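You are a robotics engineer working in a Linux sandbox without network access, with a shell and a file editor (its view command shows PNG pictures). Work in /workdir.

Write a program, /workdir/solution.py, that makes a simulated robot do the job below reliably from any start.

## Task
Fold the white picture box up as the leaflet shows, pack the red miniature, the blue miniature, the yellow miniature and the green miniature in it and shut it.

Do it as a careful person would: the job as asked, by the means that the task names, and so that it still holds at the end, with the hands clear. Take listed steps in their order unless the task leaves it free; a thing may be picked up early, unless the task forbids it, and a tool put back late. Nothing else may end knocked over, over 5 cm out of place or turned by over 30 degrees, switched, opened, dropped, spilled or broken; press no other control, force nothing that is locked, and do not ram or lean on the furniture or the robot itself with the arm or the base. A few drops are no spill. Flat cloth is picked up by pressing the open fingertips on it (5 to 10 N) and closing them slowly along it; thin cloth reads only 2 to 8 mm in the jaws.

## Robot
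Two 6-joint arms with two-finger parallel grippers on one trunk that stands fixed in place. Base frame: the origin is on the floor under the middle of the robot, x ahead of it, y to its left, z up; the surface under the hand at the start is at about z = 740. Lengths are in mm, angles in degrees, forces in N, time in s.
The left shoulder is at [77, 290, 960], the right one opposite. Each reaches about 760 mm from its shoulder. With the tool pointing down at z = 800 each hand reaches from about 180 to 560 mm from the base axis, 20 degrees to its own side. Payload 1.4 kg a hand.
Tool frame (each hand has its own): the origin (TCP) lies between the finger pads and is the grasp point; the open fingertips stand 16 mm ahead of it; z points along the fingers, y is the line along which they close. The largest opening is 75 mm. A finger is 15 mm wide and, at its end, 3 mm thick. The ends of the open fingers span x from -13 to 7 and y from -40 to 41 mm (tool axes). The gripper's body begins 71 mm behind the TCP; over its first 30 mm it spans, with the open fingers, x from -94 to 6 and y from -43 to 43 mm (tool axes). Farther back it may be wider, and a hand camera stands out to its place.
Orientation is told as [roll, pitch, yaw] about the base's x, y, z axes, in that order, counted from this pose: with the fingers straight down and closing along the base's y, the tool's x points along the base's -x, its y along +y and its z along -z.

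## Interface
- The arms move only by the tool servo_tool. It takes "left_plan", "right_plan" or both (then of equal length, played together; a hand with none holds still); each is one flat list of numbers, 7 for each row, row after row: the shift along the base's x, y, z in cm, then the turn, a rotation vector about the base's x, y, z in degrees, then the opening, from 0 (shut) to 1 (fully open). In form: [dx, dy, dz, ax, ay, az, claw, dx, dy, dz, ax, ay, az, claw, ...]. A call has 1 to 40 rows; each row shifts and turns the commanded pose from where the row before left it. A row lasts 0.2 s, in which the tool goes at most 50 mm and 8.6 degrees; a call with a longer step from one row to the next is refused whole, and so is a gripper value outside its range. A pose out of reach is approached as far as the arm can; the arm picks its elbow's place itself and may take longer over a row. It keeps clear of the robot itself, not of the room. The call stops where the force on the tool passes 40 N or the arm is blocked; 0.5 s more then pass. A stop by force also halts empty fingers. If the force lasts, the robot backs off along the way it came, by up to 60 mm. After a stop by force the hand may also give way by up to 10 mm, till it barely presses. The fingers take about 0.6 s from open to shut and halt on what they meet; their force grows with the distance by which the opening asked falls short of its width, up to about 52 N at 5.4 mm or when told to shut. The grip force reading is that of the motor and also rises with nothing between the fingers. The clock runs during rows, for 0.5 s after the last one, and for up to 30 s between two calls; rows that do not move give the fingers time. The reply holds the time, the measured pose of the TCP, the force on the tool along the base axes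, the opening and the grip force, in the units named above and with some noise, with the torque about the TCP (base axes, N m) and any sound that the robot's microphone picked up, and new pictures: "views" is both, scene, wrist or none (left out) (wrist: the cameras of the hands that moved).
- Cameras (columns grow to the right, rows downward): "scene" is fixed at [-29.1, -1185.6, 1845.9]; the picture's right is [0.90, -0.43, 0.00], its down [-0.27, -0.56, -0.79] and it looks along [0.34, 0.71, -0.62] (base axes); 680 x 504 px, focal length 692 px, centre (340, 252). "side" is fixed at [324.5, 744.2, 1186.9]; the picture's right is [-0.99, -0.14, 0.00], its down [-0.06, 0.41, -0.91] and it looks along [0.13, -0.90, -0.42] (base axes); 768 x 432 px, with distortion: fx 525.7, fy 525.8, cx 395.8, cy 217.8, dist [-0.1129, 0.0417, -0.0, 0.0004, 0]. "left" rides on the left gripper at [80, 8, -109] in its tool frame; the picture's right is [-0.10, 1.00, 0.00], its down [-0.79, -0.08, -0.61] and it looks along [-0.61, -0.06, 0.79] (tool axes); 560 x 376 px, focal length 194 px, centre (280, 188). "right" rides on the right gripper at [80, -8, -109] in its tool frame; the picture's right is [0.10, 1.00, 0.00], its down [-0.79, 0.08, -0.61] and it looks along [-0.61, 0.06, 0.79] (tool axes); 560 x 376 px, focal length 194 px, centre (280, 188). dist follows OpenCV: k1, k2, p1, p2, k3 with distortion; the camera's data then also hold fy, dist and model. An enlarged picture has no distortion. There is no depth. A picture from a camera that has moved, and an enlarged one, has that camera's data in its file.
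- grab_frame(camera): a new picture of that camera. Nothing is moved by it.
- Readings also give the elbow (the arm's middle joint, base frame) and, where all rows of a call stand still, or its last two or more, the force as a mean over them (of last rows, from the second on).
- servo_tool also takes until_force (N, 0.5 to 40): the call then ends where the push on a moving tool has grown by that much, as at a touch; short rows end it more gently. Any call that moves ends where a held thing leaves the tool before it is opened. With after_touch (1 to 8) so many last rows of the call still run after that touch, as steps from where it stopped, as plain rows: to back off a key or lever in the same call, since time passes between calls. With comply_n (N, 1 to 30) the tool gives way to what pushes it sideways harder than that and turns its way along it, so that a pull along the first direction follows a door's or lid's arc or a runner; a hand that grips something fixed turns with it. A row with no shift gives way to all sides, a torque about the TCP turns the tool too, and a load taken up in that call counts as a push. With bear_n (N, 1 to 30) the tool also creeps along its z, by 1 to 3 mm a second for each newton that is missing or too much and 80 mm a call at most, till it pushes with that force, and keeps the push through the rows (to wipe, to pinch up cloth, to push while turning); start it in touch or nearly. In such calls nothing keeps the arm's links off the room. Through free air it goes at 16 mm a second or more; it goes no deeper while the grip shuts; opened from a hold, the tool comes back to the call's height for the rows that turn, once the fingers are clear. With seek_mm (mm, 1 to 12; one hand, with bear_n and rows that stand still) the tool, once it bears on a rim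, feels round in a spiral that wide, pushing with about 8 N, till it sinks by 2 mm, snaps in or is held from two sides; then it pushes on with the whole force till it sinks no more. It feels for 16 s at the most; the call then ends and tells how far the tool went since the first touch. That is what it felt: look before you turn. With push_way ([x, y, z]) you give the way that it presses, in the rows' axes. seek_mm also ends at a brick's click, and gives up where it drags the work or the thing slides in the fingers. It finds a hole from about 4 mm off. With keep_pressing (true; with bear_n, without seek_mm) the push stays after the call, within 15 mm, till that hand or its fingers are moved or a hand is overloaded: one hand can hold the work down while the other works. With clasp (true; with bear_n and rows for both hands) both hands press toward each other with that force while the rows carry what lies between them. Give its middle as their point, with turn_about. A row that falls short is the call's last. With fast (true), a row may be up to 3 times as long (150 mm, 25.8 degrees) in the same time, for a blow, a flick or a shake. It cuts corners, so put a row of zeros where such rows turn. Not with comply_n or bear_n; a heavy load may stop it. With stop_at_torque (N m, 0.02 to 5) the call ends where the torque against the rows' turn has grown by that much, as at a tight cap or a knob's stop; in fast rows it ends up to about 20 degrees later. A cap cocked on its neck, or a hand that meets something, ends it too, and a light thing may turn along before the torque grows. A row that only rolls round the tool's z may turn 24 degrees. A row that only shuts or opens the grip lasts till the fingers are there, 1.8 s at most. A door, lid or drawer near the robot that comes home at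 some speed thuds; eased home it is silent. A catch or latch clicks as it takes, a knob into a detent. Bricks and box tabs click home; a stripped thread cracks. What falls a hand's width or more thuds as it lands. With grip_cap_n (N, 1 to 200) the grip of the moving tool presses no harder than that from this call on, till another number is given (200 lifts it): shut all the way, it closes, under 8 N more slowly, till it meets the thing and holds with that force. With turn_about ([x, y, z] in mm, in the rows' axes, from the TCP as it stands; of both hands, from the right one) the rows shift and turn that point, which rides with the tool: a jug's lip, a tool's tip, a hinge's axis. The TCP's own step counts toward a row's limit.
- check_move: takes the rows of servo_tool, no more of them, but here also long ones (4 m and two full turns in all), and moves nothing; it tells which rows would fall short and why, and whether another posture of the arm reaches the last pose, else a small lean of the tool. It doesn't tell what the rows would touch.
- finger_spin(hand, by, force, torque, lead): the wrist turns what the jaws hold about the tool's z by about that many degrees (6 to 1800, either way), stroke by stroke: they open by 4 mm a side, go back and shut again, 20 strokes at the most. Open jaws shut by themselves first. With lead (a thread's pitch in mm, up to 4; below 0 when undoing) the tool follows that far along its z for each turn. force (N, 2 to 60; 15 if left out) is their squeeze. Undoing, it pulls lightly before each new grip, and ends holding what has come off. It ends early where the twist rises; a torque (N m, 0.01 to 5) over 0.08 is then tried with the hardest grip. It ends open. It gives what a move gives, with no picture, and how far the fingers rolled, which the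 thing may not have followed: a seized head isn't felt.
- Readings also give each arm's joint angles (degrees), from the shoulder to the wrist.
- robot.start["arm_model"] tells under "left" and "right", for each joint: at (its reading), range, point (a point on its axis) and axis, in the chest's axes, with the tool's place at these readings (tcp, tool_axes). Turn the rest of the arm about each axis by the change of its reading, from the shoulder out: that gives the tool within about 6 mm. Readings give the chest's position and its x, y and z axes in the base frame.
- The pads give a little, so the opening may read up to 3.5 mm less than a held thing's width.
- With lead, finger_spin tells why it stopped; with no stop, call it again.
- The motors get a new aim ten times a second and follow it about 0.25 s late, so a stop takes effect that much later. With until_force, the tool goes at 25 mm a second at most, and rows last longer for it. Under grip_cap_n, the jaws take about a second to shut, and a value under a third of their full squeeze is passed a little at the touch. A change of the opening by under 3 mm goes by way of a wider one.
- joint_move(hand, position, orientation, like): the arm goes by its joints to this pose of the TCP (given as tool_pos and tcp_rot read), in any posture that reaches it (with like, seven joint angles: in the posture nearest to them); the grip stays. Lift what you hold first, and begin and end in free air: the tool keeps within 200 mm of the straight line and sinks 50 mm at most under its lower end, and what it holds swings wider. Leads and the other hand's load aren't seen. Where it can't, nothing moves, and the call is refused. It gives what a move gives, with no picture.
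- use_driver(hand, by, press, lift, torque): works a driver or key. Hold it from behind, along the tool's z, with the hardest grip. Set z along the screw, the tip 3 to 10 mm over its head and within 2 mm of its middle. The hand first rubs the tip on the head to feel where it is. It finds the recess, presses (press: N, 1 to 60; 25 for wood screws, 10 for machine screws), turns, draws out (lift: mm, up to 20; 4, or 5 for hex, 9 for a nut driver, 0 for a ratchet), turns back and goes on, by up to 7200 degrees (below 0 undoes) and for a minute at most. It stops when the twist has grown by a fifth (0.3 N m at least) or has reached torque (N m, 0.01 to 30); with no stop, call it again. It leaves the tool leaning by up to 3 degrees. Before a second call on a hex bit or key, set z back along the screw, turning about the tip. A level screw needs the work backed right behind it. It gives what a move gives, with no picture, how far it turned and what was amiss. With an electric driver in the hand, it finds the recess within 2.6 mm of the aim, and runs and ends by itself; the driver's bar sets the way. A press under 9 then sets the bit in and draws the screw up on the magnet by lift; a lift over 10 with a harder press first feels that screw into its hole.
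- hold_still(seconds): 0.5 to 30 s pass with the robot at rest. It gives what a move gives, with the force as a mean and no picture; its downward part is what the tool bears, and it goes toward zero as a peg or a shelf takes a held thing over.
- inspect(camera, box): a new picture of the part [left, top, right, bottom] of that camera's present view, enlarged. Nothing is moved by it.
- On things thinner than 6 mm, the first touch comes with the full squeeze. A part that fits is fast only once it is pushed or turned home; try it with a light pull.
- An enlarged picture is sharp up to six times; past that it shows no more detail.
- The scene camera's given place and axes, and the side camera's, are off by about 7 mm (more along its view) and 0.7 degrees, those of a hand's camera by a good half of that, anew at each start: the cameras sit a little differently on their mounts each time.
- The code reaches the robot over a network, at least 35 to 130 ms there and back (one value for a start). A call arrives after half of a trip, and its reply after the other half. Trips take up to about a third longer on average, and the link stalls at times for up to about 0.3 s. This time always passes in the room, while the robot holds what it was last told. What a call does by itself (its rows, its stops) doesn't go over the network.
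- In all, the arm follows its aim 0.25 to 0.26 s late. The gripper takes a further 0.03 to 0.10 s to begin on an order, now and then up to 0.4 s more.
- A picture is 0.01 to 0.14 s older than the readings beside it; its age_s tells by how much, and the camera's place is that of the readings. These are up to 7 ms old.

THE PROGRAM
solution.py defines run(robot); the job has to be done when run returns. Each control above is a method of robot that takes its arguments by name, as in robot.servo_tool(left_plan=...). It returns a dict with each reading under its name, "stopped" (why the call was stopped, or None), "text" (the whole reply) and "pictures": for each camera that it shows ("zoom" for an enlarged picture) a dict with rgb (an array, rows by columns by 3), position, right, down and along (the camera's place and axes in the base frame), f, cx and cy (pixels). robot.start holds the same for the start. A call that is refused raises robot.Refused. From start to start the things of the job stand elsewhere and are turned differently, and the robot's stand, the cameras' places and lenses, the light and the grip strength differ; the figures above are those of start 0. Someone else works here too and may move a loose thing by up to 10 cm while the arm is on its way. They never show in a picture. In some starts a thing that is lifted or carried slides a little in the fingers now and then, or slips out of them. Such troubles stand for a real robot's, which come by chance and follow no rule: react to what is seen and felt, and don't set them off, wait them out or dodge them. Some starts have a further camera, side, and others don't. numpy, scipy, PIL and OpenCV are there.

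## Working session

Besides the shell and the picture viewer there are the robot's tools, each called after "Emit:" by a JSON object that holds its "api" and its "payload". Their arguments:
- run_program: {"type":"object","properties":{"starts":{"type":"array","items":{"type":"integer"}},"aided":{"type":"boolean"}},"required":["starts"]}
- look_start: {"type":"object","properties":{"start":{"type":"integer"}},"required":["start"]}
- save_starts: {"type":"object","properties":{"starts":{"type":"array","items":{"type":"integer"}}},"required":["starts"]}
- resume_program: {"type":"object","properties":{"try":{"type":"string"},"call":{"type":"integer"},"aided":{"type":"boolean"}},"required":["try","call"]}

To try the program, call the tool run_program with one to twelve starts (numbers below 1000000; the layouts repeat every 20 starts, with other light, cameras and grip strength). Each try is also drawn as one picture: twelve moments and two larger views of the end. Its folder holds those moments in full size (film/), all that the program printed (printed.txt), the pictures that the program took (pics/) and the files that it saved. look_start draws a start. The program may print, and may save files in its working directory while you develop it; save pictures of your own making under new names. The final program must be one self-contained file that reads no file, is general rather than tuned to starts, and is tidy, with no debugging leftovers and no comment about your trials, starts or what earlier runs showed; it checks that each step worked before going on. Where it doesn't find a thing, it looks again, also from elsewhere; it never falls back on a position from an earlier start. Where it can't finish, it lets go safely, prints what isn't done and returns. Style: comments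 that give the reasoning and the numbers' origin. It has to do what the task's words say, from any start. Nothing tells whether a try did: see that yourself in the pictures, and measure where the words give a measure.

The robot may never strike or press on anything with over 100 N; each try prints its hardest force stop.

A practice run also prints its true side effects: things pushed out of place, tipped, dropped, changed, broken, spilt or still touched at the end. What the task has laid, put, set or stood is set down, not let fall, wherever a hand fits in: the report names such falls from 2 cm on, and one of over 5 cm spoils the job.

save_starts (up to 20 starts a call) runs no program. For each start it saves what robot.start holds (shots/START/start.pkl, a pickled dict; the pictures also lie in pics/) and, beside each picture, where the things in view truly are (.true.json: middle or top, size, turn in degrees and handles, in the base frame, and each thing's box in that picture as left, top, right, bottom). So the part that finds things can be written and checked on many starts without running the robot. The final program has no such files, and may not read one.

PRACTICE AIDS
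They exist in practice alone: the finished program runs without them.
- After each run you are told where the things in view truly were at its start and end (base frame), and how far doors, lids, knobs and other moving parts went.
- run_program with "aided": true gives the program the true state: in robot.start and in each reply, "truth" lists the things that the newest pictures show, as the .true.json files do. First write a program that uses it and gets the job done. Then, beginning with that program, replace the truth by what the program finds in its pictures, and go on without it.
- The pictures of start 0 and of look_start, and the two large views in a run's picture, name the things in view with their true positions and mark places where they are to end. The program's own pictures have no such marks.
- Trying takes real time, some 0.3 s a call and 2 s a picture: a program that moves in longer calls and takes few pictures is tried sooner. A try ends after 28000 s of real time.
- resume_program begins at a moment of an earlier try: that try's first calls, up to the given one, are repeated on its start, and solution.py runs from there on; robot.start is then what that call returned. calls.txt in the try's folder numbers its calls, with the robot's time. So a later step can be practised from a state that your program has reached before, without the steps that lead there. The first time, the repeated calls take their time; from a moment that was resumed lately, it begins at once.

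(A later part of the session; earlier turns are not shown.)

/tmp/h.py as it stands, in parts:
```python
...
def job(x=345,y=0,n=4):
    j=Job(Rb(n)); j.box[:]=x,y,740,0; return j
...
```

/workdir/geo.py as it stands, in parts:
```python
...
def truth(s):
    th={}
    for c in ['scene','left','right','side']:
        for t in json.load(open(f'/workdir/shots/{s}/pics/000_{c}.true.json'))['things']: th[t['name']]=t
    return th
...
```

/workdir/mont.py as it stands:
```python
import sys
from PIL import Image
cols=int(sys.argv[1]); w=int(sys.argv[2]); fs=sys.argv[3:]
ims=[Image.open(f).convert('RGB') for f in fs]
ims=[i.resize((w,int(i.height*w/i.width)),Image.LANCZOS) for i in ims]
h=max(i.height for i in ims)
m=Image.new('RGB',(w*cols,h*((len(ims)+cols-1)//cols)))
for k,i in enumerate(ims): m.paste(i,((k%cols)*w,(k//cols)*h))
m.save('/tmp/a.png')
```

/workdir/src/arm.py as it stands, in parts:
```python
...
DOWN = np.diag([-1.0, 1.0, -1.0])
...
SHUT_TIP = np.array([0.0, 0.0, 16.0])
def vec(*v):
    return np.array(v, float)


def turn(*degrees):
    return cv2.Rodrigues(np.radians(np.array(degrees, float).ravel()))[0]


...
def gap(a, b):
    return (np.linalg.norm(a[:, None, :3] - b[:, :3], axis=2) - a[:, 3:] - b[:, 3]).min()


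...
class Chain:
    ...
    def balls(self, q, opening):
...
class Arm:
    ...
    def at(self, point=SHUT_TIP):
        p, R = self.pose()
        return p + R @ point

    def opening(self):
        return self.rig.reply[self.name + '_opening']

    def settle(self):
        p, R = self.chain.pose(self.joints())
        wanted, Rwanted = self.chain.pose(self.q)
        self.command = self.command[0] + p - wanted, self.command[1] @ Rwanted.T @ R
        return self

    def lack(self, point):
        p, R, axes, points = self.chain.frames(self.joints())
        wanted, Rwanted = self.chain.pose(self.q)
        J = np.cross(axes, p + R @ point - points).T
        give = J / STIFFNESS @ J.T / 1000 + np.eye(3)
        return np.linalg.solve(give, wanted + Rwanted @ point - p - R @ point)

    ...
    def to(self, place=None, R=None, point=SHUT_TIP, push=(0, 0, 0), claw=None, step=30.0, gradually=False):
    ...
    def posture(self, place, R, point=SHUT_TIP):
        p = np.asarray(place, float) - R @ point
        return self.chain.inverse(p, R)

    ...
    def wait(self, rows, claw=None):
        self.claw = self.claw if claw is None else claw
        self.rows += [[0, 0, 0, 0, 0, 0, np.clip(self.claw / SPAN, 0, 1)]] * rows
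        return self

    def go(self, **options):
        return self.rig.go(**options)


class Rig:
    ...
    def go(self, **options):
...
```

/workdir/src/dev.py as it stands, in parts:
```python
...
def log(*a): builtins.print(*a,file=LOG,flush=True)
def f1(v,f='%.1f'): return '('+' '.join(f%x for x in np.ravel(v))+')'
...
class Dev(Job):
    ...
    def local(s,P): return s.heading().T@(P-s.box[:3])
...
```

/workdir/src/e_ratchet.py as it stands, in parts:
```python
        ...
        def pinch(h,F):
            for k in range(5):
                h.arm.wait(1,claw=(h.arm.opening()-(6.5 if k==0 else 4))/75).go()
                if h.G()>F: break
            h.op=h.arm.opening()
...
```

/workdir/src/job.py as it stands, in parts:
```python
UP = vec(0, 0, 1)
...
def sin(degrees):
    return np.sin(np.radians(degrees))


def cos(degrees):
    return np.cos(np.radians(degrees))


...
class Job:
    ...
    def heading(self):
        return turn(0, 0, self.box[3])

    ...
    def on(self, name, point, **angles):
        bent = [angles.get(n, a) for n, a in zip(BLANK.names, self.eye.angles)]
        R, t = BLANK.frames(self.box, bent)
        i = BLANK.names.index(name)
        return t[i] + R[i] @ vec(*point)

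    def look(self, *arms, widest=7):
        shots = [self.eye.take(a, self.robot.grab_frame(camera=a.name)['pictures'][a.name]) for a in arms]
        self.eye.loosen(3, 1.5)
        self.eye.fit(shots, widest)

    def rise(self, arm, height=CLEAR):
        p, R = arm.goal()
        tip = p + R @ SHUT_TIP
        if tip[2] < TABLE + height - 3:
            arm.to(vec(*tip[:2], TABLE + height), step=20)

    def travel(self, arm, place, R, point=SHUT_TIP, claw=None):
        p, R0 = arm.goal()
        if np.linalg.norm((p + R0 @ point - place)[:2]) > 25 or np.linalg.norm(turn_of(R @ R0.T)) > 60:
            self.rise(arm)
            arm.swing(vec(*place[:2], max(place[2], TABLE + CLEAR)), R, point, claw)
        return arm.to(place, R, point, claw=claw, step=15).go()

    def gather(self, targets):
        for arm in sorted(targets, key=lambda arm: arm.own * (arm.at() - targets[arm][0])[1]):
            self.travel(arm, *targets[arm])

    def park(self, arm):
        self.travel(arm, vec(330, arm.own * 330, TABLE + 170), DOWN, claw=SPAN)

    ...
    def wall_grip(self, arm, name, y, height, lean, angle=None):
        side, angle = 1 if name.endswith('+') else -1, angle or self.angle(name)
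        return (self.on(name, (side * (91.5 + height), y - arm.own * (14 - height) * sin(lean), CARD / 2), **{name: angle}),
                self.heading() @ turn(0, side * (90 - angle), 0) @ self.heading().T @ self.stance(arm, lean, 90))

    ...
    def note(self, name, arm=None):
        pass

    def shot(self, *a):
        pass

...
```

```bash
cd /workdir && ./lg 4 60
```

```text
== ex #288
v001 #292 lr 276/655 (366 1 741 -0) off (-3 10 2) ear+=78 heel+=71 back=2 ear-=86 side+=82 side-=76 heel-=78
  >> 296 right hand OOR: row 11 (row 11: the arm would meet the robot's body; short by 17.0 mm and 3.0 degrees)
v002 #297 r 90/203 (363 -3 740 0) off (-5 13 3) front=8 top=4 inner=3
    front=91 top=54 inner=12 ear+=100 ear-=90 side+=79 side-=92 o0.0/0.0 g40 e (-2 -2 2) push (1 -2 -8) F (-5 5 8)
    front=91 top=55 inner=15 ear+=100 ear-=90 side+=79 side-=92 o0.0/0.0 g41 e (-2 -1 5) push (1 -1 -9) F (-6 6 10)
    front=91 top=56 inner=31 ear+=100 ear-=90 side+=80 side-=92 o0.0/0.0 g42 e (-1 -0 4) push (1 0 -12) F (-1 -0 13)
    front=91 top=59 inner=37 ear+=100 ear-=90 side+=82 side-=92 o0.0/0.0 g41 e (-2 -2 2) push (1 0 -14) F (-2 -1 14)
    front=91 top=60 inner=39 ear+=100 ear-=90 side+=83 side-=92 o0.0/0.0 g40 e (-2 -2 1) push (2 1 -14) F (-2 -1 14)
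    front=91 top=66 inner=43 ear+=99 ear-=90 side+=86 side-=92 o0.0/0.0 g41 e (-2 -1 -2) push (2 1 -15) F (-1 -1 13)
v003 zoom side
swap
    front=90 top=87 inner=45 ear+=94 ear-=90 side+=88 side-=89 o0.0/0.0 g40 e (6 -3 -15) push (2 1 -15) F (-2 -2 8)
  >> 325 right hand OOR: row 4 (row 4: the arm would meet the other arm; short by 19.0 mm and 1.0 degrees)
v004 #326 r 116/194 (369 -4 740 -1) off (-3 10 2) front=90 top=89 inner=44 ear+=93 ear-=90 side+=89 side-=89
  >> 327 right hand OOR: row 1 (row 1: the arm would meet the other arm; short by 42.0 mm and 1.0 degrees)
    front=90 top=89 inner=43 ear+=93 ear-=90 side+=89 side-=89 o0.0/0.0 g41 e (7 -4 -16) push (2 1 -15) F (-2 -1 6)
    front=88 top=93 inner=42 ear+=91 ear-=89 side+=89 side-=89 o0.0/0.0 g41 e (8 3 -20) push (2 1 -14) F (-6 3 4)
    front=87 top=93 inner=40 ear+=89 ear-=89 side+=89 side-=89 o0.0/0.0 g41 e (7 3 -18) push (1 1 -9) F (-1 -2 1)
v005 zoom side
  >> 334 left hand OOR: row 1 (row 1: the arm would meet the other arm; short by 9.0 mm and 3.0 degrees)
    front=87 top=92 inner=38 ear+=89 ear-=89 side+=89 side-=89 o0.0/0.0 g41 e (8 6 -16) push (0 1 -5) F (-4 1 3)
    front=82 top=80 inner=33 ear+=89 ear-=89 side+=87 side-=87 o19.7/20.0 g0 e (7 9 -10) push (-1 0 -3) F (4 -5 0)
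    front=78 top=76 inner=32 ear+=88 ear-=88 side+=86 side-=86 o43.7/44.0 g0 e (0 6 -7) push (-2 -0 -3) F (4 -3 1)
    front=78 top=75 inner=35 ear+=88 ear-=88 side+=86 side-=86 o43.7/44.0 g0 e (1 4 -2) push (-2 -1 -4) F (5 -3 3)
    front=52 top=52 inner=23 ear+=80 ear-=86 side+=82 side-=80 o39.6/40.0 g0 e (-8 5 -8) push (-2 -2 -6) F (2 -2 -1)
    front=52 top=52 inner=23 ear+=80 ear-=86 side+=82 side-=80 o30.7/30.9 g0 e (-6 -0 -13) push (-2 -3 -6) F (-3 3 2)
    front=52 top=52 inner=23 ear+=80 ear-=86 side+=82 side-=80 o25.7/25.7 g0 e (-3 -2 -11) push (-2 -3 -5) F (-3 3 2)
    front=52 top=52 inner=23 ear+=80 ear-=86 side+=82 side-=80 o21.6/21.7 g0 e (-2 -2 -9) push (-2 -3 -4) F (-2 1 0)
    front=52 top=52 inner=23 ear+=80 ear-=86 side+=82 side-=80 o19.2/19.0 g0 e (-2 -0 -9) push (-2 -2 -3) F (-0 -0 0)
    front=52 top=52 inner=23 ear+=80 ear-=86 side+=82 side-=80 o16.3/16.1 g0 e (-1 -0 -7) push (-2 -2 -3) F (1 -1 2)
    front=52 top=52 inner=23 ear+=80 ear-=86 side+=82 side-=80 o13.2/13.0 g0 e (-2 -1 -7) push (-2 -3 -3) F (1 -1 2)
    front=50 top=52 inner=23 ear+=80 ear-=86 side+=82 side-=80 o0.0/0.0 g40 e (2 17 -20) push (0 0 -10) F (-0 -1 2)
v006 zoom side
  jump (-2.8 68.8 -3.0)
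v008 #361 lr 464/633 (367 63 740 -4) off (-3 8 2) front=47 top=51 inner=22 ear+=79 ear-=86 side+=82 side-=80
v009 zoom side
== end #362
```

```bash
cd /workdir
cat > src/x.py <<'E'
def ex(self):
        arm, holder = self.left, self.right
        ALL='front top inner ear+ ear- side+ side-'
        def pose(front, top, inner, tilt, opening=0):
            return (self.on('inner', (-15, np.interp(front,(20,70),(168,161)), -1), front=front, top=top, inner=inner),
                    self.heading() @ turn(-tilt, 0, 0) @ DOWN, vec(0, -opening / 2, 16))
        place, R, point = pose(4, 0, 0, 55)
        back = self.heading() @ vec(0, 35, 0)
        self.gather({arm: (place + back + UP * 25, R, point, 0), holder: (*self.wall_grip(holder, 'side-', -50, 55, 25), SHUT_TIP, 36)})
        self.look(arm, holder)
        grip = self.wall_grip(holder, 'side-', -50, 14, 25)
        holder.settle().to(*grip, step=8).wait(1, claw=0)
        arm.settle().to(place + back, step=8).go()
        holder.to(grip[0] + UP * 25, turn(0, 4, 0) @ grip[1], step=8).go()
        arm.to(place, step=8).go()
        holder.to(*grip, step=8).to(push=vec(2,2,-22)).go()
        self.look(holder)
        root = vec(0, 0, 30)
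        held, origin = holder.at(root), self.box[:3].copy()
        way = [(f, 0, 0, 55) for f in (15, 30, 45, 60, 75, 90)]
        way += [(90, t, 0, 55 - t) for t in (15, 30, 45, 60)]+[(90,68,0,-10),(90,68,0,-10,16),(90,68,0,-10,32)]
        extra = np.zeros(3)
        for stage in way:
            place, R, point = pose(*stage)
            bent = sum(stage[:3])
            push = self.heading() @ vec(0, -sin(min(bent, 185)), cos(min(bent, 185))) * np.interp(bent, (90, 120, 160), (2, 6, 8))
            arm.to(place, R, point, push + extra, -2 * point[1], 6, True).go()
            if bent == 75:
                holder.to(R=self.wall_grip(holder, 'side-', -50, 14, 25, 95)[1], point=root, push=holder.push, step=4).go()
            extra = np.clip(extra + 0.7 * arm.lack(point), -8, 8)
            self.box[:2] = (origin + holder.at(root) - held)[:2]
            if bent > 140: self.note(ALL)
        def tell(): self.note(ALL); log('      B',f1(self.local(arm.at(vec(0,-arm.opening()/2,16)))))
        place,R,point=pose(90,90,20,-2,30)
        arm.to(place,R,point,-UP*15,30,4,True).go(); tell()
        for k in range(6):
            if arm.at(point)[2]<place[2]-9: break
            if k==3: holder.to(step=4).wait(1,claw=24); log('holder off')
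            arm.wait(5).go(); tell()
        holder.to(step=4).wait(1, claw=24)
        self.rise(holder); self.rig.go(); tell(); self.shot('side')
        for o,z,down in ((27,24,12),(24,22,11),(21,20,10),(18,18,9),(15,17,8),(12,16,8),(9,16,8),(6,16,8),(0,16,12)):
            arm.to(self.place(-15,98,z),self.heading()@DOWN,vec(0,max(o,8)/2,16),-UP*down,o,3,True).wait(1).go(); tell()
        self.shot('side')
        arm.to(step=3).wait(1, claw=35)
        self.rise(arm)
        self.rig.go()
        self.look(arm, holder); self.shot('side')
Dev.ex=ex
E
./mk 4 061 ex ex
```

```text
resume try 061_start4 call 288
dry ok
      B (-22.2 81.8 -5.1)
      B (-21.7 84.6 -4.8)
      B (-21.0 87.2 -3.1)
      B (-20.9 90.3 -3.6)
      B (-18.5 92.4 0.9)
      B (-17.7 94.0 2.4)
      B (-20.1 99.4 -6.3)
== end #340
```

Emit:
{"api": "resume_program", "payload": {"try": "061_start4", "call": 288, "aided": true}}

```text
start 4: the program ran to its end; ended at 580 s after 67 calls; force stops 0; side effects: none; picture: runs/063_start4/film.png
truly, at the start (base frame, mm): white picture box middle [328.0, 4.0, 741.0], turned 170.0 degrees; red miniature middle [573.0, -113.0, 754.0], turned 85.0 degrees; white picture box inside top [327.0, 3.0, 743.0], turned 170.0 degrees; blue miniature middle [585.0, -31.0, 754.0], turned 80.0 degrees; yellow miniature middle [596.0, 50.0, 754.0], turned 83.0 degrees; green miniature middle [607.0, 131.0, 754.0], turned 79.0 degrees; white picture box back wall middle [308.0, -110.0, 741.0], turned to -0.0 degrees (shut 90.0, open 0.0); white picture box inner wall middle [355.0, 164.0, 741.0], turned to 0.0 degrees (shut 90.0, open 0.0); white picture box wall top middle [351.0, 142.0, 741.0], turned to 0.0 degrees (shut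 90.0, open 0.0); white picture box front wall middle [347.0, 119.0, 741.0], turned to -0.0 degrees (shut 90.0, open 0.0); white picture box left back ear middle [417.0, -128.0, 741.0], turned to 0.0 degrees (shut 90.0, open 0.0); white picture box lid middle [289.0, -220.0, 741.0], turned to 0.0 degrees (shut 90.0, open 0.0); white picture box right back ear middle [199.0, -91.0, 741.0], turned to 0.0 degrees (shut 90.0, open 0.0); white picture box right front ear middle [238.0, 139.0, 741.0], turned to 0.0 degrees (shut 90.0, open 0.0); white picture box left front ear middle [457.0, 101.0, 741.0], turned to 0.0 degrees (shut 90.0, open 0.0); white picture box left lid wing middle [389.0, -239.0, 741.0], turned to 0.0 degrees (shut 90.0, open 0.0)
truly, at the end (base frame, mm): white picture box middle [367.0, -6.0, 741.0], turned 177.0 degrees; red miniature middle [573.0, -113.0, 754.0], turned 85.0 degrees; white picture box inside top [367.0, -8.0, 743.0], turned 177.0 degrees; blue miniature middle [585.0, -31.0, 754.0], turned 80.0 degrees; yellow miniature middle [596.0, 50.0, 754.0], turned 83.0 degrees; green miniature middle [607.0, 131.0, 754.0], turned 79.0 degrees; white picture box inner wall middle [373.0, 93.0, 784.0], turned to 59.8 degrees (shut 90.0, open 0.0); white picture box wall top middle [374.0, 113.0, 776.0], turned to 53.8 degrees (shut 90.0, open 0.0); white picture box right back ear middle [289.0, -100.0, 764.0], turned to 77.2 degrees (shut 90.0, open 0.0); white picture box front wall middle [374.0, 102.0, 757.0], turned to 52.5 degrees (shut 90.0, open 0.0); white picture box right front ear middle [303.0, 93.0, 764.0], turned to 84.6 degrees (shut 90.0, open 0.0); white picture box right side middle [273.0, -1.0, 761.0], turned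 to 81.3 degrees (shut 90.0, open 0.0); white picture box left front ear middle [443.0, 86.0, 764.0], turned to 81.1 degrees (shut 90.0, open 0.0); white picture box back wall middle [361.0, -122.0, 743.0], turned to 3.1 degrees (shut 90.0, open 0.0); white picture box left side middle [461.0, -12.0, 761.0], turned to 82.3 degrees (shut 90.0, open 0.0); white picture box left back ear middle [435.0, -111.0, 763.0], turned to 71.0 degrees (shut 90.0, open 0.0)
truly, parts that move: white picture box back wall turns from 90 (shut) to 0 (open) degrees: -0 at the start, -0 to 3.3 on the way, 3.1 at the end; white picture box inner wall turns from 90 (shut) to 0 (open) degrees: 0 at the start, 0 to 110.4 on the way, 59.8 at the end; white picture box wall top turns from 90 (shut) to 0 (open) degrees: 0 at the start, 0 to 96.7 on the way, 53.8 at the end; white picture box front wall turns from 90 (shut) to 0 (open) degrees: -0 at the start, -1.4 to 90.8 on the way, 52.5 at the end; white picture box left back ear turns from 90 (shut) to 0 (open) degrees: 0 at the start, 0 to 71.2 on the way, 71 at the end; white picture box lid turns from 90 (shut) to 0 (open) degrees: 0 at the start, -1.1 to 0 on the way, -1.1 at the end; white picture box right back ear turns from 90 (shut) to 0 (open) degrees: 0 at the start, 0 to 77.5 on the way, 77.2 at the end; white picture box right front ear turns from 90 (shut) to 0 (open) degrees: 0 at the start, 0 to 90.2 on the way, 84.6 at the end
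```

```bash
cd /workdir && ./lg 4 70
```

```text
== ex #288
v001 #292 lr 292/669 (366 3 742 -0) off (-3 12 2) ear+=78 heel+=71 back=2 ear-=86 side+=82 side-=76 heel-=78
  jump (-3.0 -10.0 -1.0)
v002 #297 r 97/191 (362 -7 741 -0) off (-4 12 3) front=6 top=3 inner=2
    front=91 top=26 inner=11 ear+=94 ear-=90 side+=79 side-=92 o0.0/0.0 g41 e (-1 3 1) push (0 -4 -6) F (-7 10 7)
    front=91 top=47 inner=11 ear+=98 ear-=90 side+=79 side-=92 o0.0/0.0 g40 e (-1 -1 -1) push (0 -4 -7) F (-5 8 6)
    front=91 top=55 inner=12 ear+=100 ear-=90 side+=79 side-=92 o16.1/16.0 g0 e (-1 -4 -3) push (0 -3 -7) F (3 -2 6)
    front=91 top=56 inner=10 ear+=100 ear-=90 side+=79 side-=92 o31.4/32.0 g0 e (-0 -4 -2) push (1 -3 -6) F (2 -1 5)
    front=91 top=65 inner=32 ear+=100 ear-=90 side+=84 side-=92 o30.2/30.0 g0 e (-0 -1 0) push (0 0 -15) F (1 -1 14)
      B (-15.1 70.0 36.9)
    front=90 top=67 inner=33 ear+=100 ear-=90 side+=85 side-=92 o30.0/30.0 g0 e (0 -1 -1) push (0 0 -15) F (1 -1 12)
      B (-14.8 70.3 36.1)
    front=90 top=69 inner=33 ear+=99 ear-=90 side+=85 side-=92 o30.0/30.0 g0 e (0 -1 -1) push (0 0 -15) F (0 -0 11)
      B (-14.8 70.3 35.4)
    front=90 top=70 inner=33 ear+=99 ear-=90 side+=86 side-=92 o30.0/30.0 g0 e (0 -1 -2) push (0 0 -15) F (1 -1 10)
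      B (-14.8 70.5 35.0)
holder off
    front=90 top=72 inner=33 ear+=98 ear-=90 side+=86 side-=92 o30.2/30.0 g0 e (-0 -1 -2) push (0 0 -15) F (-1 0 10)
      B (-15.2 70.8 34.7)
    front=90 top=74 inner=33 ear+=98 ear-=90 side+=87 side-=88 o30.2/30.0 g1 e (-0 -1 -3) push (0 0 -15) F (0 -1 10)
      B (-15.2 70.9 34.0)
    front=90 top=76 inner=33 ear+=98 ear-=90 side+=87 side-=88 o30.2/30.0 g0 e (-0 -0 -3) push (0 0 -15) F (-0 -0 9)
      B (-15.1 71.0 33.5)
    front=90 top=78 inner=32 ear+=97 ear-=90 side+=88 side-=88 o30.2/30.0 g0 e (-0 -1 -4) push (0 0 -15) F (0 -1 10)
      B (-15.2 70.9 33.0)
v003 zoom side
  >> 333 row 6 (left hand): the held thing left the tool
    front=90 top=97 inner=38 ear+=92 ear-=90 side+=90 side-=90 o30.0/27.0 g2 e (-0 -0 0) push (0 0 0) F (2 -2 0)
      B (-16.9 66.1 18.2)
  >> 335 row 4 (left hand): the held thing left the tool
    front=90 top=96 inner=45 ear+=90 ear-=90 side+=90 side-=90 o26.9/24.0 g4 e (0 0 0) push (0 0 0) F (-6 3 1)
      B (-17.8 70.0 15.6)
  >> 337 row 4 (left hand): the held thing left the tool
    front=90 top=96 inner=50 ear+=90 ear-=90 side+=90 side-=90 o24.7/21.0 g3 e (-0 -0 0) push (0 0 0) F (0 -2 3)
      B (-14.7 72.0 15.1)
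    front=90 top=96 inner=59 ear+=90 ear-=90 side+=90 side-=90 o19.4/18.0 g10 e (1 -4 -3) push (0 0 -9) F (3 -4 5)
      B (-13.7 75.6 14.7)
    front=89 top=93 inner=65 ear+=90 ear-=90 side+=89 side-=89 o18.0/15.0 g26 e (1 -4 -2) push (0 0 -8) F (2 -2 5)
      B (-14.0 77.7 14.8)
    front=90 top=80 inner=85 ear+=90 ear-=90 side+=88 side-=88 o14.9/12.0 g27 e (2 -6 -1) push (0 0 -8) F (2 0 5)
      B (-13.5 78.8 15.3)
    front=90 top=75 inner=93 ear+=90 ear-=90 side+=88 side-=88 o13.7/9.0 g31 e (2 -6 -1) push (0 0 -8) F (3 -2 6)
      B (-13.1 80.3 15.4)
    front=90 top=70 inner=110 ear+=90 ear-=90 side+=88 side-=88 o8.6/6.0 g33 e (2 -5 -1) push (0 0 -8) F (3 -2 5)
      B (-13.1 84.6 15.2)
    front=90 top=70 inner=110 ear+=90 ear-=90 side+=88 side-=88 o8.6/0.0 g40 e (2 -4 -2) push (0 0 -12) F (4 -3 10)
      B (-12.8 85.4 14.5)
v004 zoom side
  jump (-2.2 13.4 -0.0)
v006 #354 lr 288/523 (363 4 740 -2) off (-4 10 1) front=52 top=54 inner=60 ear+=81 side-=81
v007 zoom side
== end #355
```

```bash
cd /workdir
python3 - <<'E'
s=open('src/x.py').read()
a=s.index("        for o,z,down in")
s=s[:a]+'''        for o,z,down in ((27,24,12),(24,22,11),(21,20,10),(18,18,9),(15,17,8),(12,16,8),(9,16,8)):
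            arm.to(self.place(-15,98,z),self.heading()@DOWN,vec(0,max(o,8)/2,16),-UP*down,o,3,True).wait(1).go(); tell()
def ex2(self):
        arm, holder = self.left, self.right
        ALL='front top inner ear+ ear- side+ side-'
        def tell(): self.note(ALL); log('      B',f1(self.local(arm.at(vec(0,-arm.opening()/2,16)))))
        arm.wait(8,claw=6).go(); tell()
        arm.wait(10,claw=7.5).go(); tell()
        arm.to(push=-UP*22).wait(10).go(); tell()
        arm.wait(10,claw=8.5).go(); tell()
        arm.wait(10,claw=9.5).go(); tell()
        self.shot('side')
def ex3(self):
        arm, holder = self.left, self.right
        ALL='front top inner ear+ ear- side+ side-'
        def tell(): self.note(ALL)
        arm.to(push=-UP*5).go()
        R=self.heading()@turn(40,0,0)@turn(0,0,90)@DOWN
        self.travel(holder,self.place(-70,92,65),R,claw=0); self.look(holder)
        holder.settle().to(self.place(-70,92,44),step=5).to(push=-UP*25).wait(10).go(); tell(); self.note('top',holder); self.shot('side')
        holder.to(step=3); self.rise(holder); self.rig.go()
        arm.to(step=3).wait(1, claw=35)
        self.rise(arm)
        self.rig.go()
        self.look(arm, holder); self.shot('side')
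Dev.ex,Dev.ex2,Dev.ex3=ex,ex2,ex3
'''
open('src/x.py','w').write(s)
E
python3 mont.py 2 700 runs/063_start4/v003.jpg runs/063_start4/v004.jpg; ./mk 4 061 ex ex ex2 ex3
```

```text
resume try 061_start4 call 288
dry ok
      B (-28.8 102.8 -29.6)
== ex3 #343
WARN ('gap', 'right', ('ex3:1140',)) -19
WARN ('gap', 'right', ('ex3:1141',)) -21
WARN ('gap', 'right', ('ex3:1142',)) -21
WARN ('gap', 'left', ('ex3:1143',)) -19
WARN ('gap', 'left', ('ex3:1144',)) -18
== end #353
```

View /tmp/a.png

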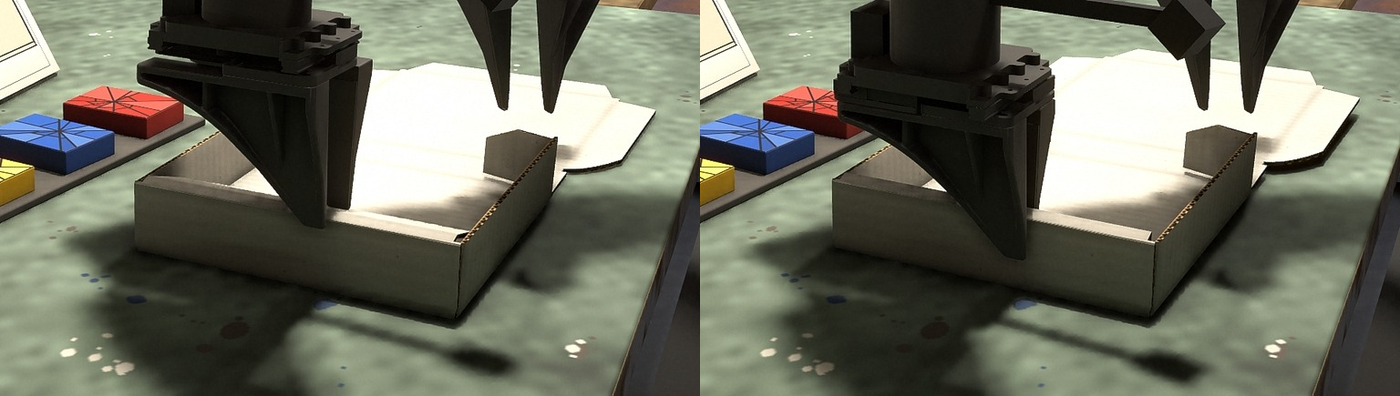

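```bash
cd /workdir && python3 - <<'E'
s=open('src/x.py').read()
a=s.index("        arm.to(push=-UP*5).go()"); b=s.index("        arm.to(step=3).wait(1, claw=35)")
s=s[:a]+s[b:]
open('src/x.py','w').write(s)
E
./mk 4 061 ex ex ex2 ex3
```

```text
resume try 061_start4 call 288
dry ok
== ex2 #333
      B (-18.5 93.9 0.9)
      B (-18.5 93.1 0.9)
      B (-28.8 103.8 -29.5)
      B (-28.8 103.3 -29.6)
      B (-28.8 102.8 -29.6)
== ex3 #343
== end #346
```

Emit:
{"api": "resume_program", "payload": {"try": "061_start4", "call": 288, "aided": true}}

```text
start 4: the program ran to its end; ended at 593 s after 73 calls; force stops 0; side effects: flat box front is still touched; flat box roll is still touched; flat box inner is still touched; picture: runs/064_start4/film.png
truly, at the start (base frame, mm): white picture box middle [328.0, 4.0, 741.0], turned 170.0 degrees; red miniature middle [573.0, -113.0, 754.0], turned 85.0 degrees; white picture box inside top [327.0, 3.0, 743.0], turned 170.0 degrees; blue miniature middle [585.0, -31.0, 754.0], turned 80.0 degrees; yellow miniature middle [596.0, 50.0, 754.0], turned 83.0 degrees; green miniature middle [607.0, 131.0, 754.0], turned 79.0 degrees; white picture box back wall middle [308.0, -110.0, 741.0], turned to -0.0 degrees (shut 90.0, open 0.0); white picture box inner wall middle [355.0, 164.0, 741.0], turned to 0.0 degrees (shut 90.0, open 0.0); white picture box wall top middle [351.0, 142.0, 741.0], turned to 0.0 degrees (shut 90.0, open 0.0); white picture box front wall middle [347.0, 119.0, 741.0], turned to -0.0 degrees (shut 90.0, open 0.0); white picture box left back ear middle [417.0, -128.0, 741.0], turned to 0.0 degrees (shut 90.0, open 0.0); white picture box lid middle [289.0, -220.0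, 741.0], turned to 0.0 degrees (shut 90.0, open 0.0); white picture box right back ear middle [199.0, -91.0, 741.0], turned to 0.0 degrees (shut 90.0, open 0.0); white picture box right front ear middle [238.0, 139.0, 741.0], turned to 0.0 degrees (shut 90.0, open 0.0); white picture box left front ear middle [457.0, 101.0, 741.0], turned to 0.0 degrees (shut 90.0, open 0.0); white picture box left lid wing middle [389.0, -239.0, 741.0], turned to 0.0 degrees (shut 90.0, open 0.0)
truly, at the end (base frame, mm): white picture box middle [371.0, -18.0, 776.0], turned 177.0 degrees; red miniature middle [573.0, -113.0, 754.0], turned 85.0 degrees; white picture box inside top [371.0, -20.0, 777.0], turned 177.0 degrees; blue miniature middle [585.0, -31.0, 754.0], turned 80.0 degrees; yellow miniature middle [596.0, 50.0, 754.0], turned 83.0 degrees; green miniature middle [607.0, 131.0, 754.0], turned 79.0 degrees; white picture box inner wall middle [376.0, 78.0, 837.0], turned to 80.4 degrees (shut 90.0, open 0.0); white picture box wall top middle [377.0, 98.0, 831.0], turned to 35.6 degrees (shut 90.0, open 0.0); white picture box front wall middle [377.0, 87.0, 811.0], turned to 46.0 degrees (shut 90.0, open 0.0); white picture box right front ear middle [305.0, 78.0, 817.0], turned to 78.2 degrees (shut 90.0, open 0.0); white picture box right side middle [276.0, -17.0, 795.0], turned to 81.4 degrees (shut 90.0, open 0.0); white picture box right back ear middle [293.0, -115.0, 779.0], turned to 77.0 degrees (shut 90.0, open 0.0); white picture box left front ear middle [447.0, 70.0, 818.0], turned to 78.3 degrees (shut 90.0, open 0.0); white picture box back wall middle [365.0, -132.0, 756.0], turned to 6.6 degrees (shut 90.0, open 0.0); white picture box left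 side middle [465.0, -27.0, 796.0], turned to 81.6 degrees (shut 90.0, open 0.0); white picture box left back ear middle [439.0, -125.0, 779.0], turned to 70.7 degrees (shut 90.0, open 0.0)
truly, parts that move: white picture box back wall turns from 90 (shut) to 0 (open) degrees: -0 at the start, -0 to 6.6 on the way, 6.6 at the end; white picture box inner wall turns from 90 (shut) to 0 (open) degrees: 0 at the start, 0 to 109.6 on the way, 80.4 at the end; white picture box wall top turns from 90 (shut) to 0 (open) degrees: 0 at the start, 0 to 97.6 on the way, 35.6 at the end; white picture box front wall turns from 90 (shut) to 0 (open) degrees: -0 at the start, -1.4 to 90.8 on the way, 46 at the end; white picture box left back ear turns from 90 (shut) to 0 (open) degrees: 0 at the start, 0 to 71.2 on the way, 70.7 at the end; white picture box lid turns from 90 (shut) to 0 (open) degrees: 0 at the start, -1.1 to 0 on the way, -1.1 at the end; white picture box right back ear turns from 90 (shut) to 0 (open) degrees: 0 at the start, 0 to 77.5 on the way, 77 at the end; white picture box right front ear turns from 90 (shut) to 0 (open) degrees: 0 at the start, 0 to 90.2 on the way, 78.2 at the end
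```

```bash
cd /workdir && ./lg 4 42
```

```text
      B (-15.1 72.1 34.2)
    front=90 top=74 inner=35 ear+=97 ear-=90 side+=87 side-=88 o30.2/30.0 g0 e (-0 1 -3) push (0 0 -15) F (1 -1 10)
      B (-15.2 72.2 33.7)
    front=90 top=75 inner=35 ear+=97 ear-=90 side+=87 side-=88 o30.2/30.0 g0 e (-0 1 -3) push (0 0 -15) F (-1 -1 9)
      B (-15.4 72.4 33.3)
    front=90 top=76 inner=34 ear+=97 ear-=90 side+=87 side-=88 o30.2/30.0 g0 e (-0 1 -4) push (0 0 -15) F (-0 -0 9)
      B (-15.4 72.4 32.9)
v003 zoom side
    front=90 top=98 inner=49 ear+=91 ear-=90 side+=90 side-=90 o27.6/27.0 g3 e (-2 -0 -14) push (0 0 -12) F (1 -1 6)
      B (-16.9 70.4 10.0)
  >> 335 row 2 (left hand): the held thing left the tool
    front=90 top=96 inner=51 ear+=90 ear-=90 side+=90 side-=90 o27.4/24.0 g3 e (0 -0 -0) push (0 0 0) F (1 -1 4)
      B (-17.5 70.9 10.3)
  >> 337 row 5 (left hand): the held thing left the tool
    front=88 top=85 inner=69 ear+=89 ear-=89 side+=88 side-=88 o24.0/21.0 g2 e (-0 0 -0) push (0 0 0) F (2 -2 0)
      B (-16.2 71.0 11.4)
  >> 339 row 5 (left hand): the held thing left the tool
    front=88 top=70 inner=93 ear+=89 ear-=89 side+=87 side-=87 o18.7/18.0 g2 e (0 -0 -0) push (0 0 0) F (0 0 -0)
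      B (-15.4 75.2 11.0)
    front=89 top=75 inner=95 ear+=90 ear-=90 side+=88 side-=88 o15.4/15.0 g2 e (0 -3 -8) push (0 0 -8) F (3 -4 2)
      B (-14.9 80.1 9.0)
  >> 343 row 2 (left hand): the held thing left the tool
    front=89 top=70 inner=104 ear+=90 ear-=90 side+=88 side-=88 o12.2/12.0 g3 e (-0 -0 -0) push (0 0 0) F (-0 -1 0)
      B (-15.4 82.3 9.1)
    front=90 top=70 inner=108 ear+=90 ear-=90 side+=88 side-=88 o10.3/9.0 g9 e (0 -3 -8) push (0 0 -8) F (-1 -1 0)
      B (-15.0 85.6 8.4)
== ex2 #346
    front=90 top=70 inner=110 ear+=90 ear-=90 side+=88 side-=88 o8.9/6.0 g23 e (1 -2 -8) push (0 0 -8) F (2 -3 1)
      B (-13.9 87.3 8.5)
    front=90 top=71 inner=110 ear+=90 ear-=90 side+=88 side-=88 o8.9/7.5 g24 e (1 -2 -8) push (0 0 -8) F (2 -4 -1)
      B (-13.9 87.5 8.5)
    front=90 top=71 inner=109 ear+=90 ear-=90 side+=88 side-=88 o8.9/7.5 g24 e (1 -1 -10) push (0 0 -22) F (-1 -1 14)
      B (-14.2 87.7 6.3)
    front=90 top=71 inner=109 ear+=90 ear-=90 side+=88 side-=88 o8.9/8.5 g24 e (1 -1 -10) push (0 0 -22) F (-1 -2 13)
      B (-14.2 87.7 6.3)
    front=90 top=71 inner=109 ear+=90 ear-=90 side+=88 side-=88 o9.6/9.5 g6 e (2 2 -17) push (0 0 -22) F (-1 -1 9)
      B (-12.7 91.1 -1.5)
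v004 zoom side
== ex3 #357
v006 #360 lr 137/501 (367 -5 741 -2) off (-4 13 1) front=46 top=36 inner=80 back=7 ear-=78 side-=81
v007 zoom side
== end #361
```

```bash
cd /workdir && python3 - <<'E'
import pickle,numpy as np,glob
for f in ['runs/064_start4/ck_ex2.pkl','runs/064_start4/ck_ex3.pkl']:
    c=pickle.load(open(f,'rb'))
    for k in ['','inner wall','wall top','front wall','inside']:
        print(c['things'].get(k))
E
ls runs/064_start4/pics | tail -8; cat runs/064_start4/calls.txt | tail -16 | cut -c1-150
```

```text
{'name': 'white picture box', 'centre': [370.0, -20.0, 741.0], 'size': [183.0, 193.0, 3.0], 'yaw': 177.0, 'tilt': 0, 'foot_top_z': [740.0, 743.0]}
{'name': 'white picture box inner wall', 'centre': [375.0, 69.0, 764.0], 'handles': [[375.0, 69.0, 753.0]], 'moves': 'turns', 'axis': [1.0, -0.06, 0.0], 'pivot': [375.0, 70.0, 783.0], 'now': 107.6, 'shut_open': [90.0, 0.0]}
{'name': 'white picture box wall top', 'centre': [376.0, 73.0, 782.0], 'moves': 'turns', 'axis': [1.0, -0.06, 0.0], 'pivot': [376.0, 76.0, 781.0], 'now': 69.9, 'shut_open': [90.0, 0.0]}
{'name': 'white picture box front wall', 'centre': [376.0, 76.0, 761.0], 'moves': 'turns', 'axis': [1.0, -0.06, 0.0], 'pivot': [376.0, 76.0, 742.0], 'now': 89.7, 'shut_open': [90.0, 0.0]}
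{'name': 'white picture box inside', 'top': [370.0, -22.0, 743.0], 'size': [156.0, 156.0], 'yaw': 177.0}
{'name': 'white picture box', 'centre': [371.0, -16.0, 741.0], 'size': [183.0, 193.0, 3.0], 'yaw': 176.0, 'tilt': 0, 'foot_top_z': [740.0, 743.0]}
{'name': 'white picture box inner wall', 'centre': [377.0, 74.0, 763.0], 'handles': [[377.0, 74.0, 752.0]], 'moves': 'turns', 'axis': [1.0, -0.06, 0.0], 'pivot': [377.0, 75.0, 783.0], 'now': 108.6, 'shut_open': [90.0, 0.0]}
{'name': 'white picture box wall top', 'centre': [377.0, 78.0, 782.0], 'moves': 'turns', 'axis': [1.0, -0.06, 0.0], 'pivot': [378.0, 81.0, 780.0], 'now': 71.2, 'shut_open': [90.0, 0.0]}
{'name': 'white picture box front wall', 'centre': [378.0, 81.0, 761.0], 'moves': 'turns', 'axis': [1.0, -0.06, 0.0], 'pivot': [378.0, 81.0, 741.0], 'now': 89.9, 'shut_open': [90.0, 0.0]}
{'name': 'white picture box inside', 'top': [371.0, -17.0, 743.0], 'size': [156.0, 156.0], 'yaw': 176.0}
410_zoom.json
410_zoom.png
412_left.json
412_left.png
413_right.json
413_right.png
414_zoom.json
414_zoom.png
346 575.6 s inspect
347 578.0 s servo_tool
348 578.1 s inspect
349 580.7 s servo_tool
350 580.8 s inspect
351 584.2 s servo_tool
352 584.3 s inspect
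353 586.9 s servo_tool
354 587.0 s inspect
355 589.5 s servo_tool
356 589.6 s inspect
357 589.7 s inspect
358 592.9 s servo_tool
359 593.0 s grab_frame
360 593.1 s grab_frame
361 593.2 s inspect
```

```bash
cd /workdir && ls runs/064_start4/pics | head -5; ls runs/064_start4/pics | tail -30 | tr '\n' ' '; python3 mont.py 2 800 runs/064_start4/pics/408_zoom.png runs/064_start4/pics/410_zoom.png runs/064_start4/v004.jpg runs/064_start4/v003.jpg
```

```text
339_left.json
339_left.png
342_left.json
342_left.png
343_right.json
388_zoom.json 388_zoom.png 390_zoom.json 390_zoom.png 392_zoom.json 392_zoom.png 395_zoom.json 395_zoom.png 397_zoom.json 397_zoom.png 399_zoom.json 399_zoom.png 401_zoom.json 401_zoom.png 403_zoom.json 403_zoom.png 405_zoom.json 405_zoom.png 407_zoom.json 407_zoom.png 409_zoom.json 409_zoom.png 410_zoom.json 410_zoom.png 412_left.json 412_left.png 413_right.json 413_right.png 414_zoom.json 414_zoom.png Traceback (most recent call last):
  File "/workdir/mont.py", line 4, in <module>
    ims=[Image.open(f).convert('RGB') for f in fs]
         ~~~~~~~~~~^^^
    fp = builtins.open(filename, "rb")
FileNotFoundError: [Errno 2] No such file or directory: 'runs/064_start4/pics/408_zoom.png'
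```

View /tmp/a.png

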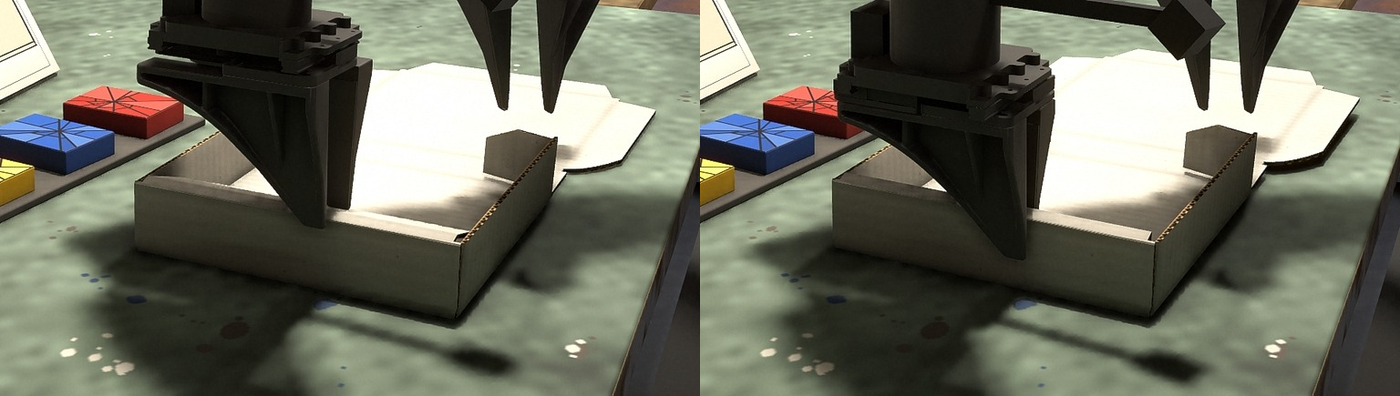

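```bash
cd /workdir && python3 mont.py 2 700 runs/064_start4/pics/397_zoom.png runs/064_start4/pics/407_zoom.png && python3 - <<'E'
from PIL import Image
im=Image.open('/tmp/a.png'); print(im.size)
E
```

```text
(1400, 470)
```

View /tmp/a.png

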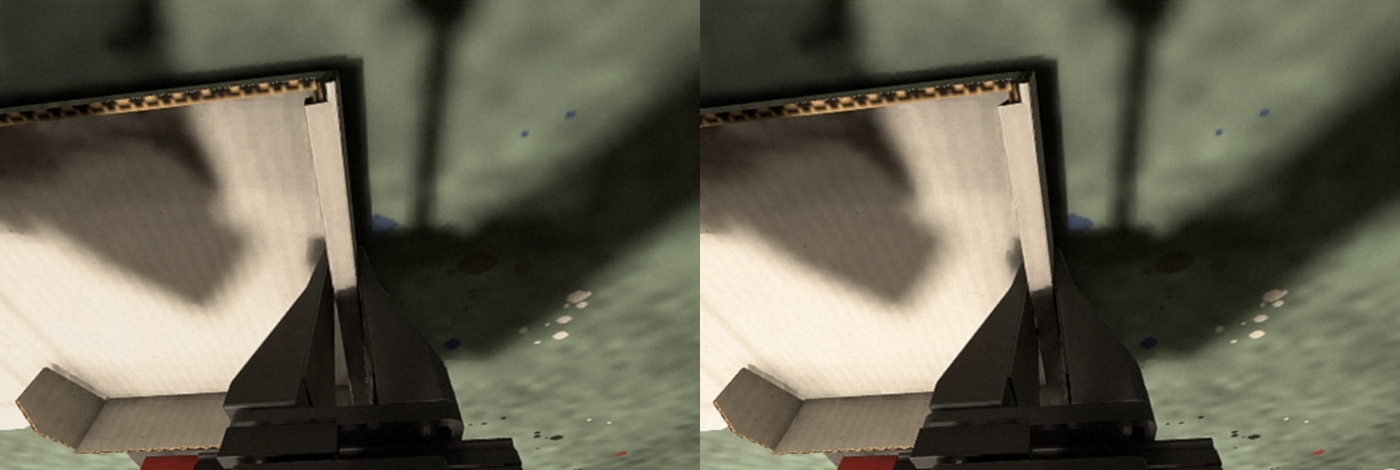

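```bash
cd /workdir && cat /tmp/h.py; cat > /tmp/s1.py <<'E'
exec(open('/tmp/h.py').read())
import itertools
j=job(368,-5,4)
L,Rr=j.left,j.right
res=[]
for X,pitch in ((55,0),(55,-15),(55,15),(-55,0),(-55,20),(-55,-20)):
    try: ql=L.posture(j.place(X,93,14),turn(0,pitch,0)@DOWN)
    except Unreachable: print('no',X,pitch); continue
    bl=L.chain.balls(ql,9); best=[]
    for yaw in (-60,-30,0,30,60,90,120,150):
        for rx in (0,12,24):
            for ry in (-24,-12,0,12,24):
                if np.hypot(rx,ry)>27: continue
                try: qr=Rr.posture(j.place(-np.sign(X)*75,92,44),turn(rx,ry,0)@turn(0,0,yaw)@DOWN)
                except Unreachable: continue
                b=Rr.chain.balls(qr,0)
                best.append((round(gap(b,bl)),yaw,rx,ry,round((b[:20,0]-b[:20,3]).min())))
    print(X,pitch,sorted(best)[::-1][:4])
E
python3 /tmp/s1.py
```

```text
import pickle,sys,os,numpy as np,runpy
os.makedirs('/tmp/dry',exist_ok=True); os.chdir('/tmp/dry')
src=''.join(open('/workdir/src/%s.py'%n).read() for n in('arm','box','eye','job'))
exec(src)
np.set_printoptions(precision=1,suppress=True,linewidth=160)
class Rb:
    def __init__(s,n=4): s.start=pickle.load(open('/workdir/shots/%d/start.pkl'%n,'rb'))
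def job(x=345,y=0,n=4):
    j=Job(Rb(n)); j.box[:]=x,y,740,0; return j
def cq(a): return a.chain.solve(*a.command,a.q)
def cloud(R,t,names=None):
    P=[];N=[]
    for i,n in enumerate(BLANK.names):
        if names and n not in names: continue
        o=BLANK.outline[i]; lo,hi=o.min(0),o.max(0)
        g=np.array([(x,y) for x in np.linspace(lo[0]+.1,hi[0]-.1,int((hi[0]-lo[0])/4)+2) for y in np.linspace(lo[1]+.1,hi[1]-.1,int((hi[1]-lo[1])/4)+2)])
        g=g[BLANK.covers(i,g)]; P.append(np.c_[g,np.full(len(g),1.4)]@R[i].T+t[i]); N+=[n]*len(g)
    return np.vstack(P),np.array(N)
def near(balls,P,N,skip=()):
    d=np.linalg.norm(balls[:,None,:3]-P,axis=2)-balls[:,3:]
    d[list(skip)]=999
    i,k=np.unravel_index(d.argmin(),d.shape); return '%.0f(b%d,%s)'%(d[i,k],i,N[k])
def angs(**k): return np.array([k.get(n.replace('+','P').replace('-','M'),k.get(n.rstrip('+-'),0)) for n in BLANK.names],float)
55 0 [(43, 150, 12, -24, 121), (42, 120, 0, -24, 141), (41, 120, 12, -24, 134), (35, 150, 24, -12, 149)]
55 -15 [(11, 150, 0, -24, 126), (9, 150, 12, -24, 121), (4, 120, 0, -24, 141), (4, -60, 24, 12, 260)]
55 15 [(60, 150, 24, -12, 149), (57, 150, 12, -24, 121), (56, 120, 12, -24, 134), (52, 150, 24, 0, 186)]
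-55 0 [(5, 30, 24, 0, 347), (-3, 60, 24, 0, 378), (-13, 30, 24, -12, 324), (-13, 0, 24, -12, 311)]
-55 20 [(-26, -60, 24, 0, 378), (-26, -60, 24, -12, 349), (-32, -30, 24, 0, 347), (-32, -60, 24, 12, 410)]
-55 -20 [(50, 60, 24, 0, 378), (48, -60, 24, 12, 410), (39, 90, 24, 0, 372), (39, -60, 12, 0, 378)]
```

```bash
cd /workdir && cat > src/x.py <<'E'
def ex2(self):
        arm, holder = self.left, self.right
        ALL='front top inner side+'
        def tell(): self.note(ALL); log('      B',f1(self.local(arm.at(vec(0,-arm.opening()/2,16)))),f1([self.robot.truth.get(k,0) for k in ALL.split()]))
        self.park(holder); self.look(holder)
        arm.wait(4,claw=6).go(); tell()
        for t in (6,12,-6,-12,0):
            arm.to(self.place(-15,93.5,14),self.heading()@turn(t,0,0)@DOWN,push=-UP*12,step=3).wait(4).go(); tell()
        arm.to(push=-UP*4).wait(2,claw=12).go()
        arm.to(self.place(55,93,14),self.heading()@turn(0,15,0)@DOWN,push=-UP*4,step=8).wait(3).go(); tell()
        arm.wait(4,claw=7).go(); tell()
def ex3(self):
        arm, holder = self.left, self.right
        ALL='front top inner side+'
        def tell(): self.note(ALL,holder); log('      R',f1(self.local(holder.at())),f1([self.robot.truth.get(k,0) for k in ALL.split()]))
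        R=self.heading()@turn(20,-8,0)@turn(0,0,145)@DOWN
        self.travel(holder,self.place(-70,91,65),R,claw=0); self.look(holder)
        holder.settle().to(self.place(-70,91,44),step=5)
        for f in (8,16,24,30):
            holder.to(push=-UP*f).wait(5).go(); tell()
        self.shot('side')
        arm.wait(5,claw=9.5).go(); tell()
        holder.to(step=3); self.rise(holder); self.rig.go()
        arm.to(step=3).wait(1, claw=70)
        self.rise(arm)
        self.rig.go()
        self.look(arm, holder); self.shot('side')
Dev.ex2,Dev.ex3=ex2,ex3
E
./mk 4 064 ex2 ex2 ex3
```

```text
resume try 064_start4 call 346
dry ok
      R (-148.8 -41.0 -39.7) (89.7 69.9 107.5 87.6)
WARN ('gap', 'right', ('ex3:1097',)) 35
WARN ('stand', 'right', ('ex3:1100',)) 146
WARN ('stand', 'right', ('ex3:1103',)) 153
WARN ('gap', 'right', ('ex3:1103',)) 40
WARN ('gap', 'left', ('ex3:1104',)) 40
WARN ('gap', 'left', ('ex3:1105',)) 42
== end #381
```

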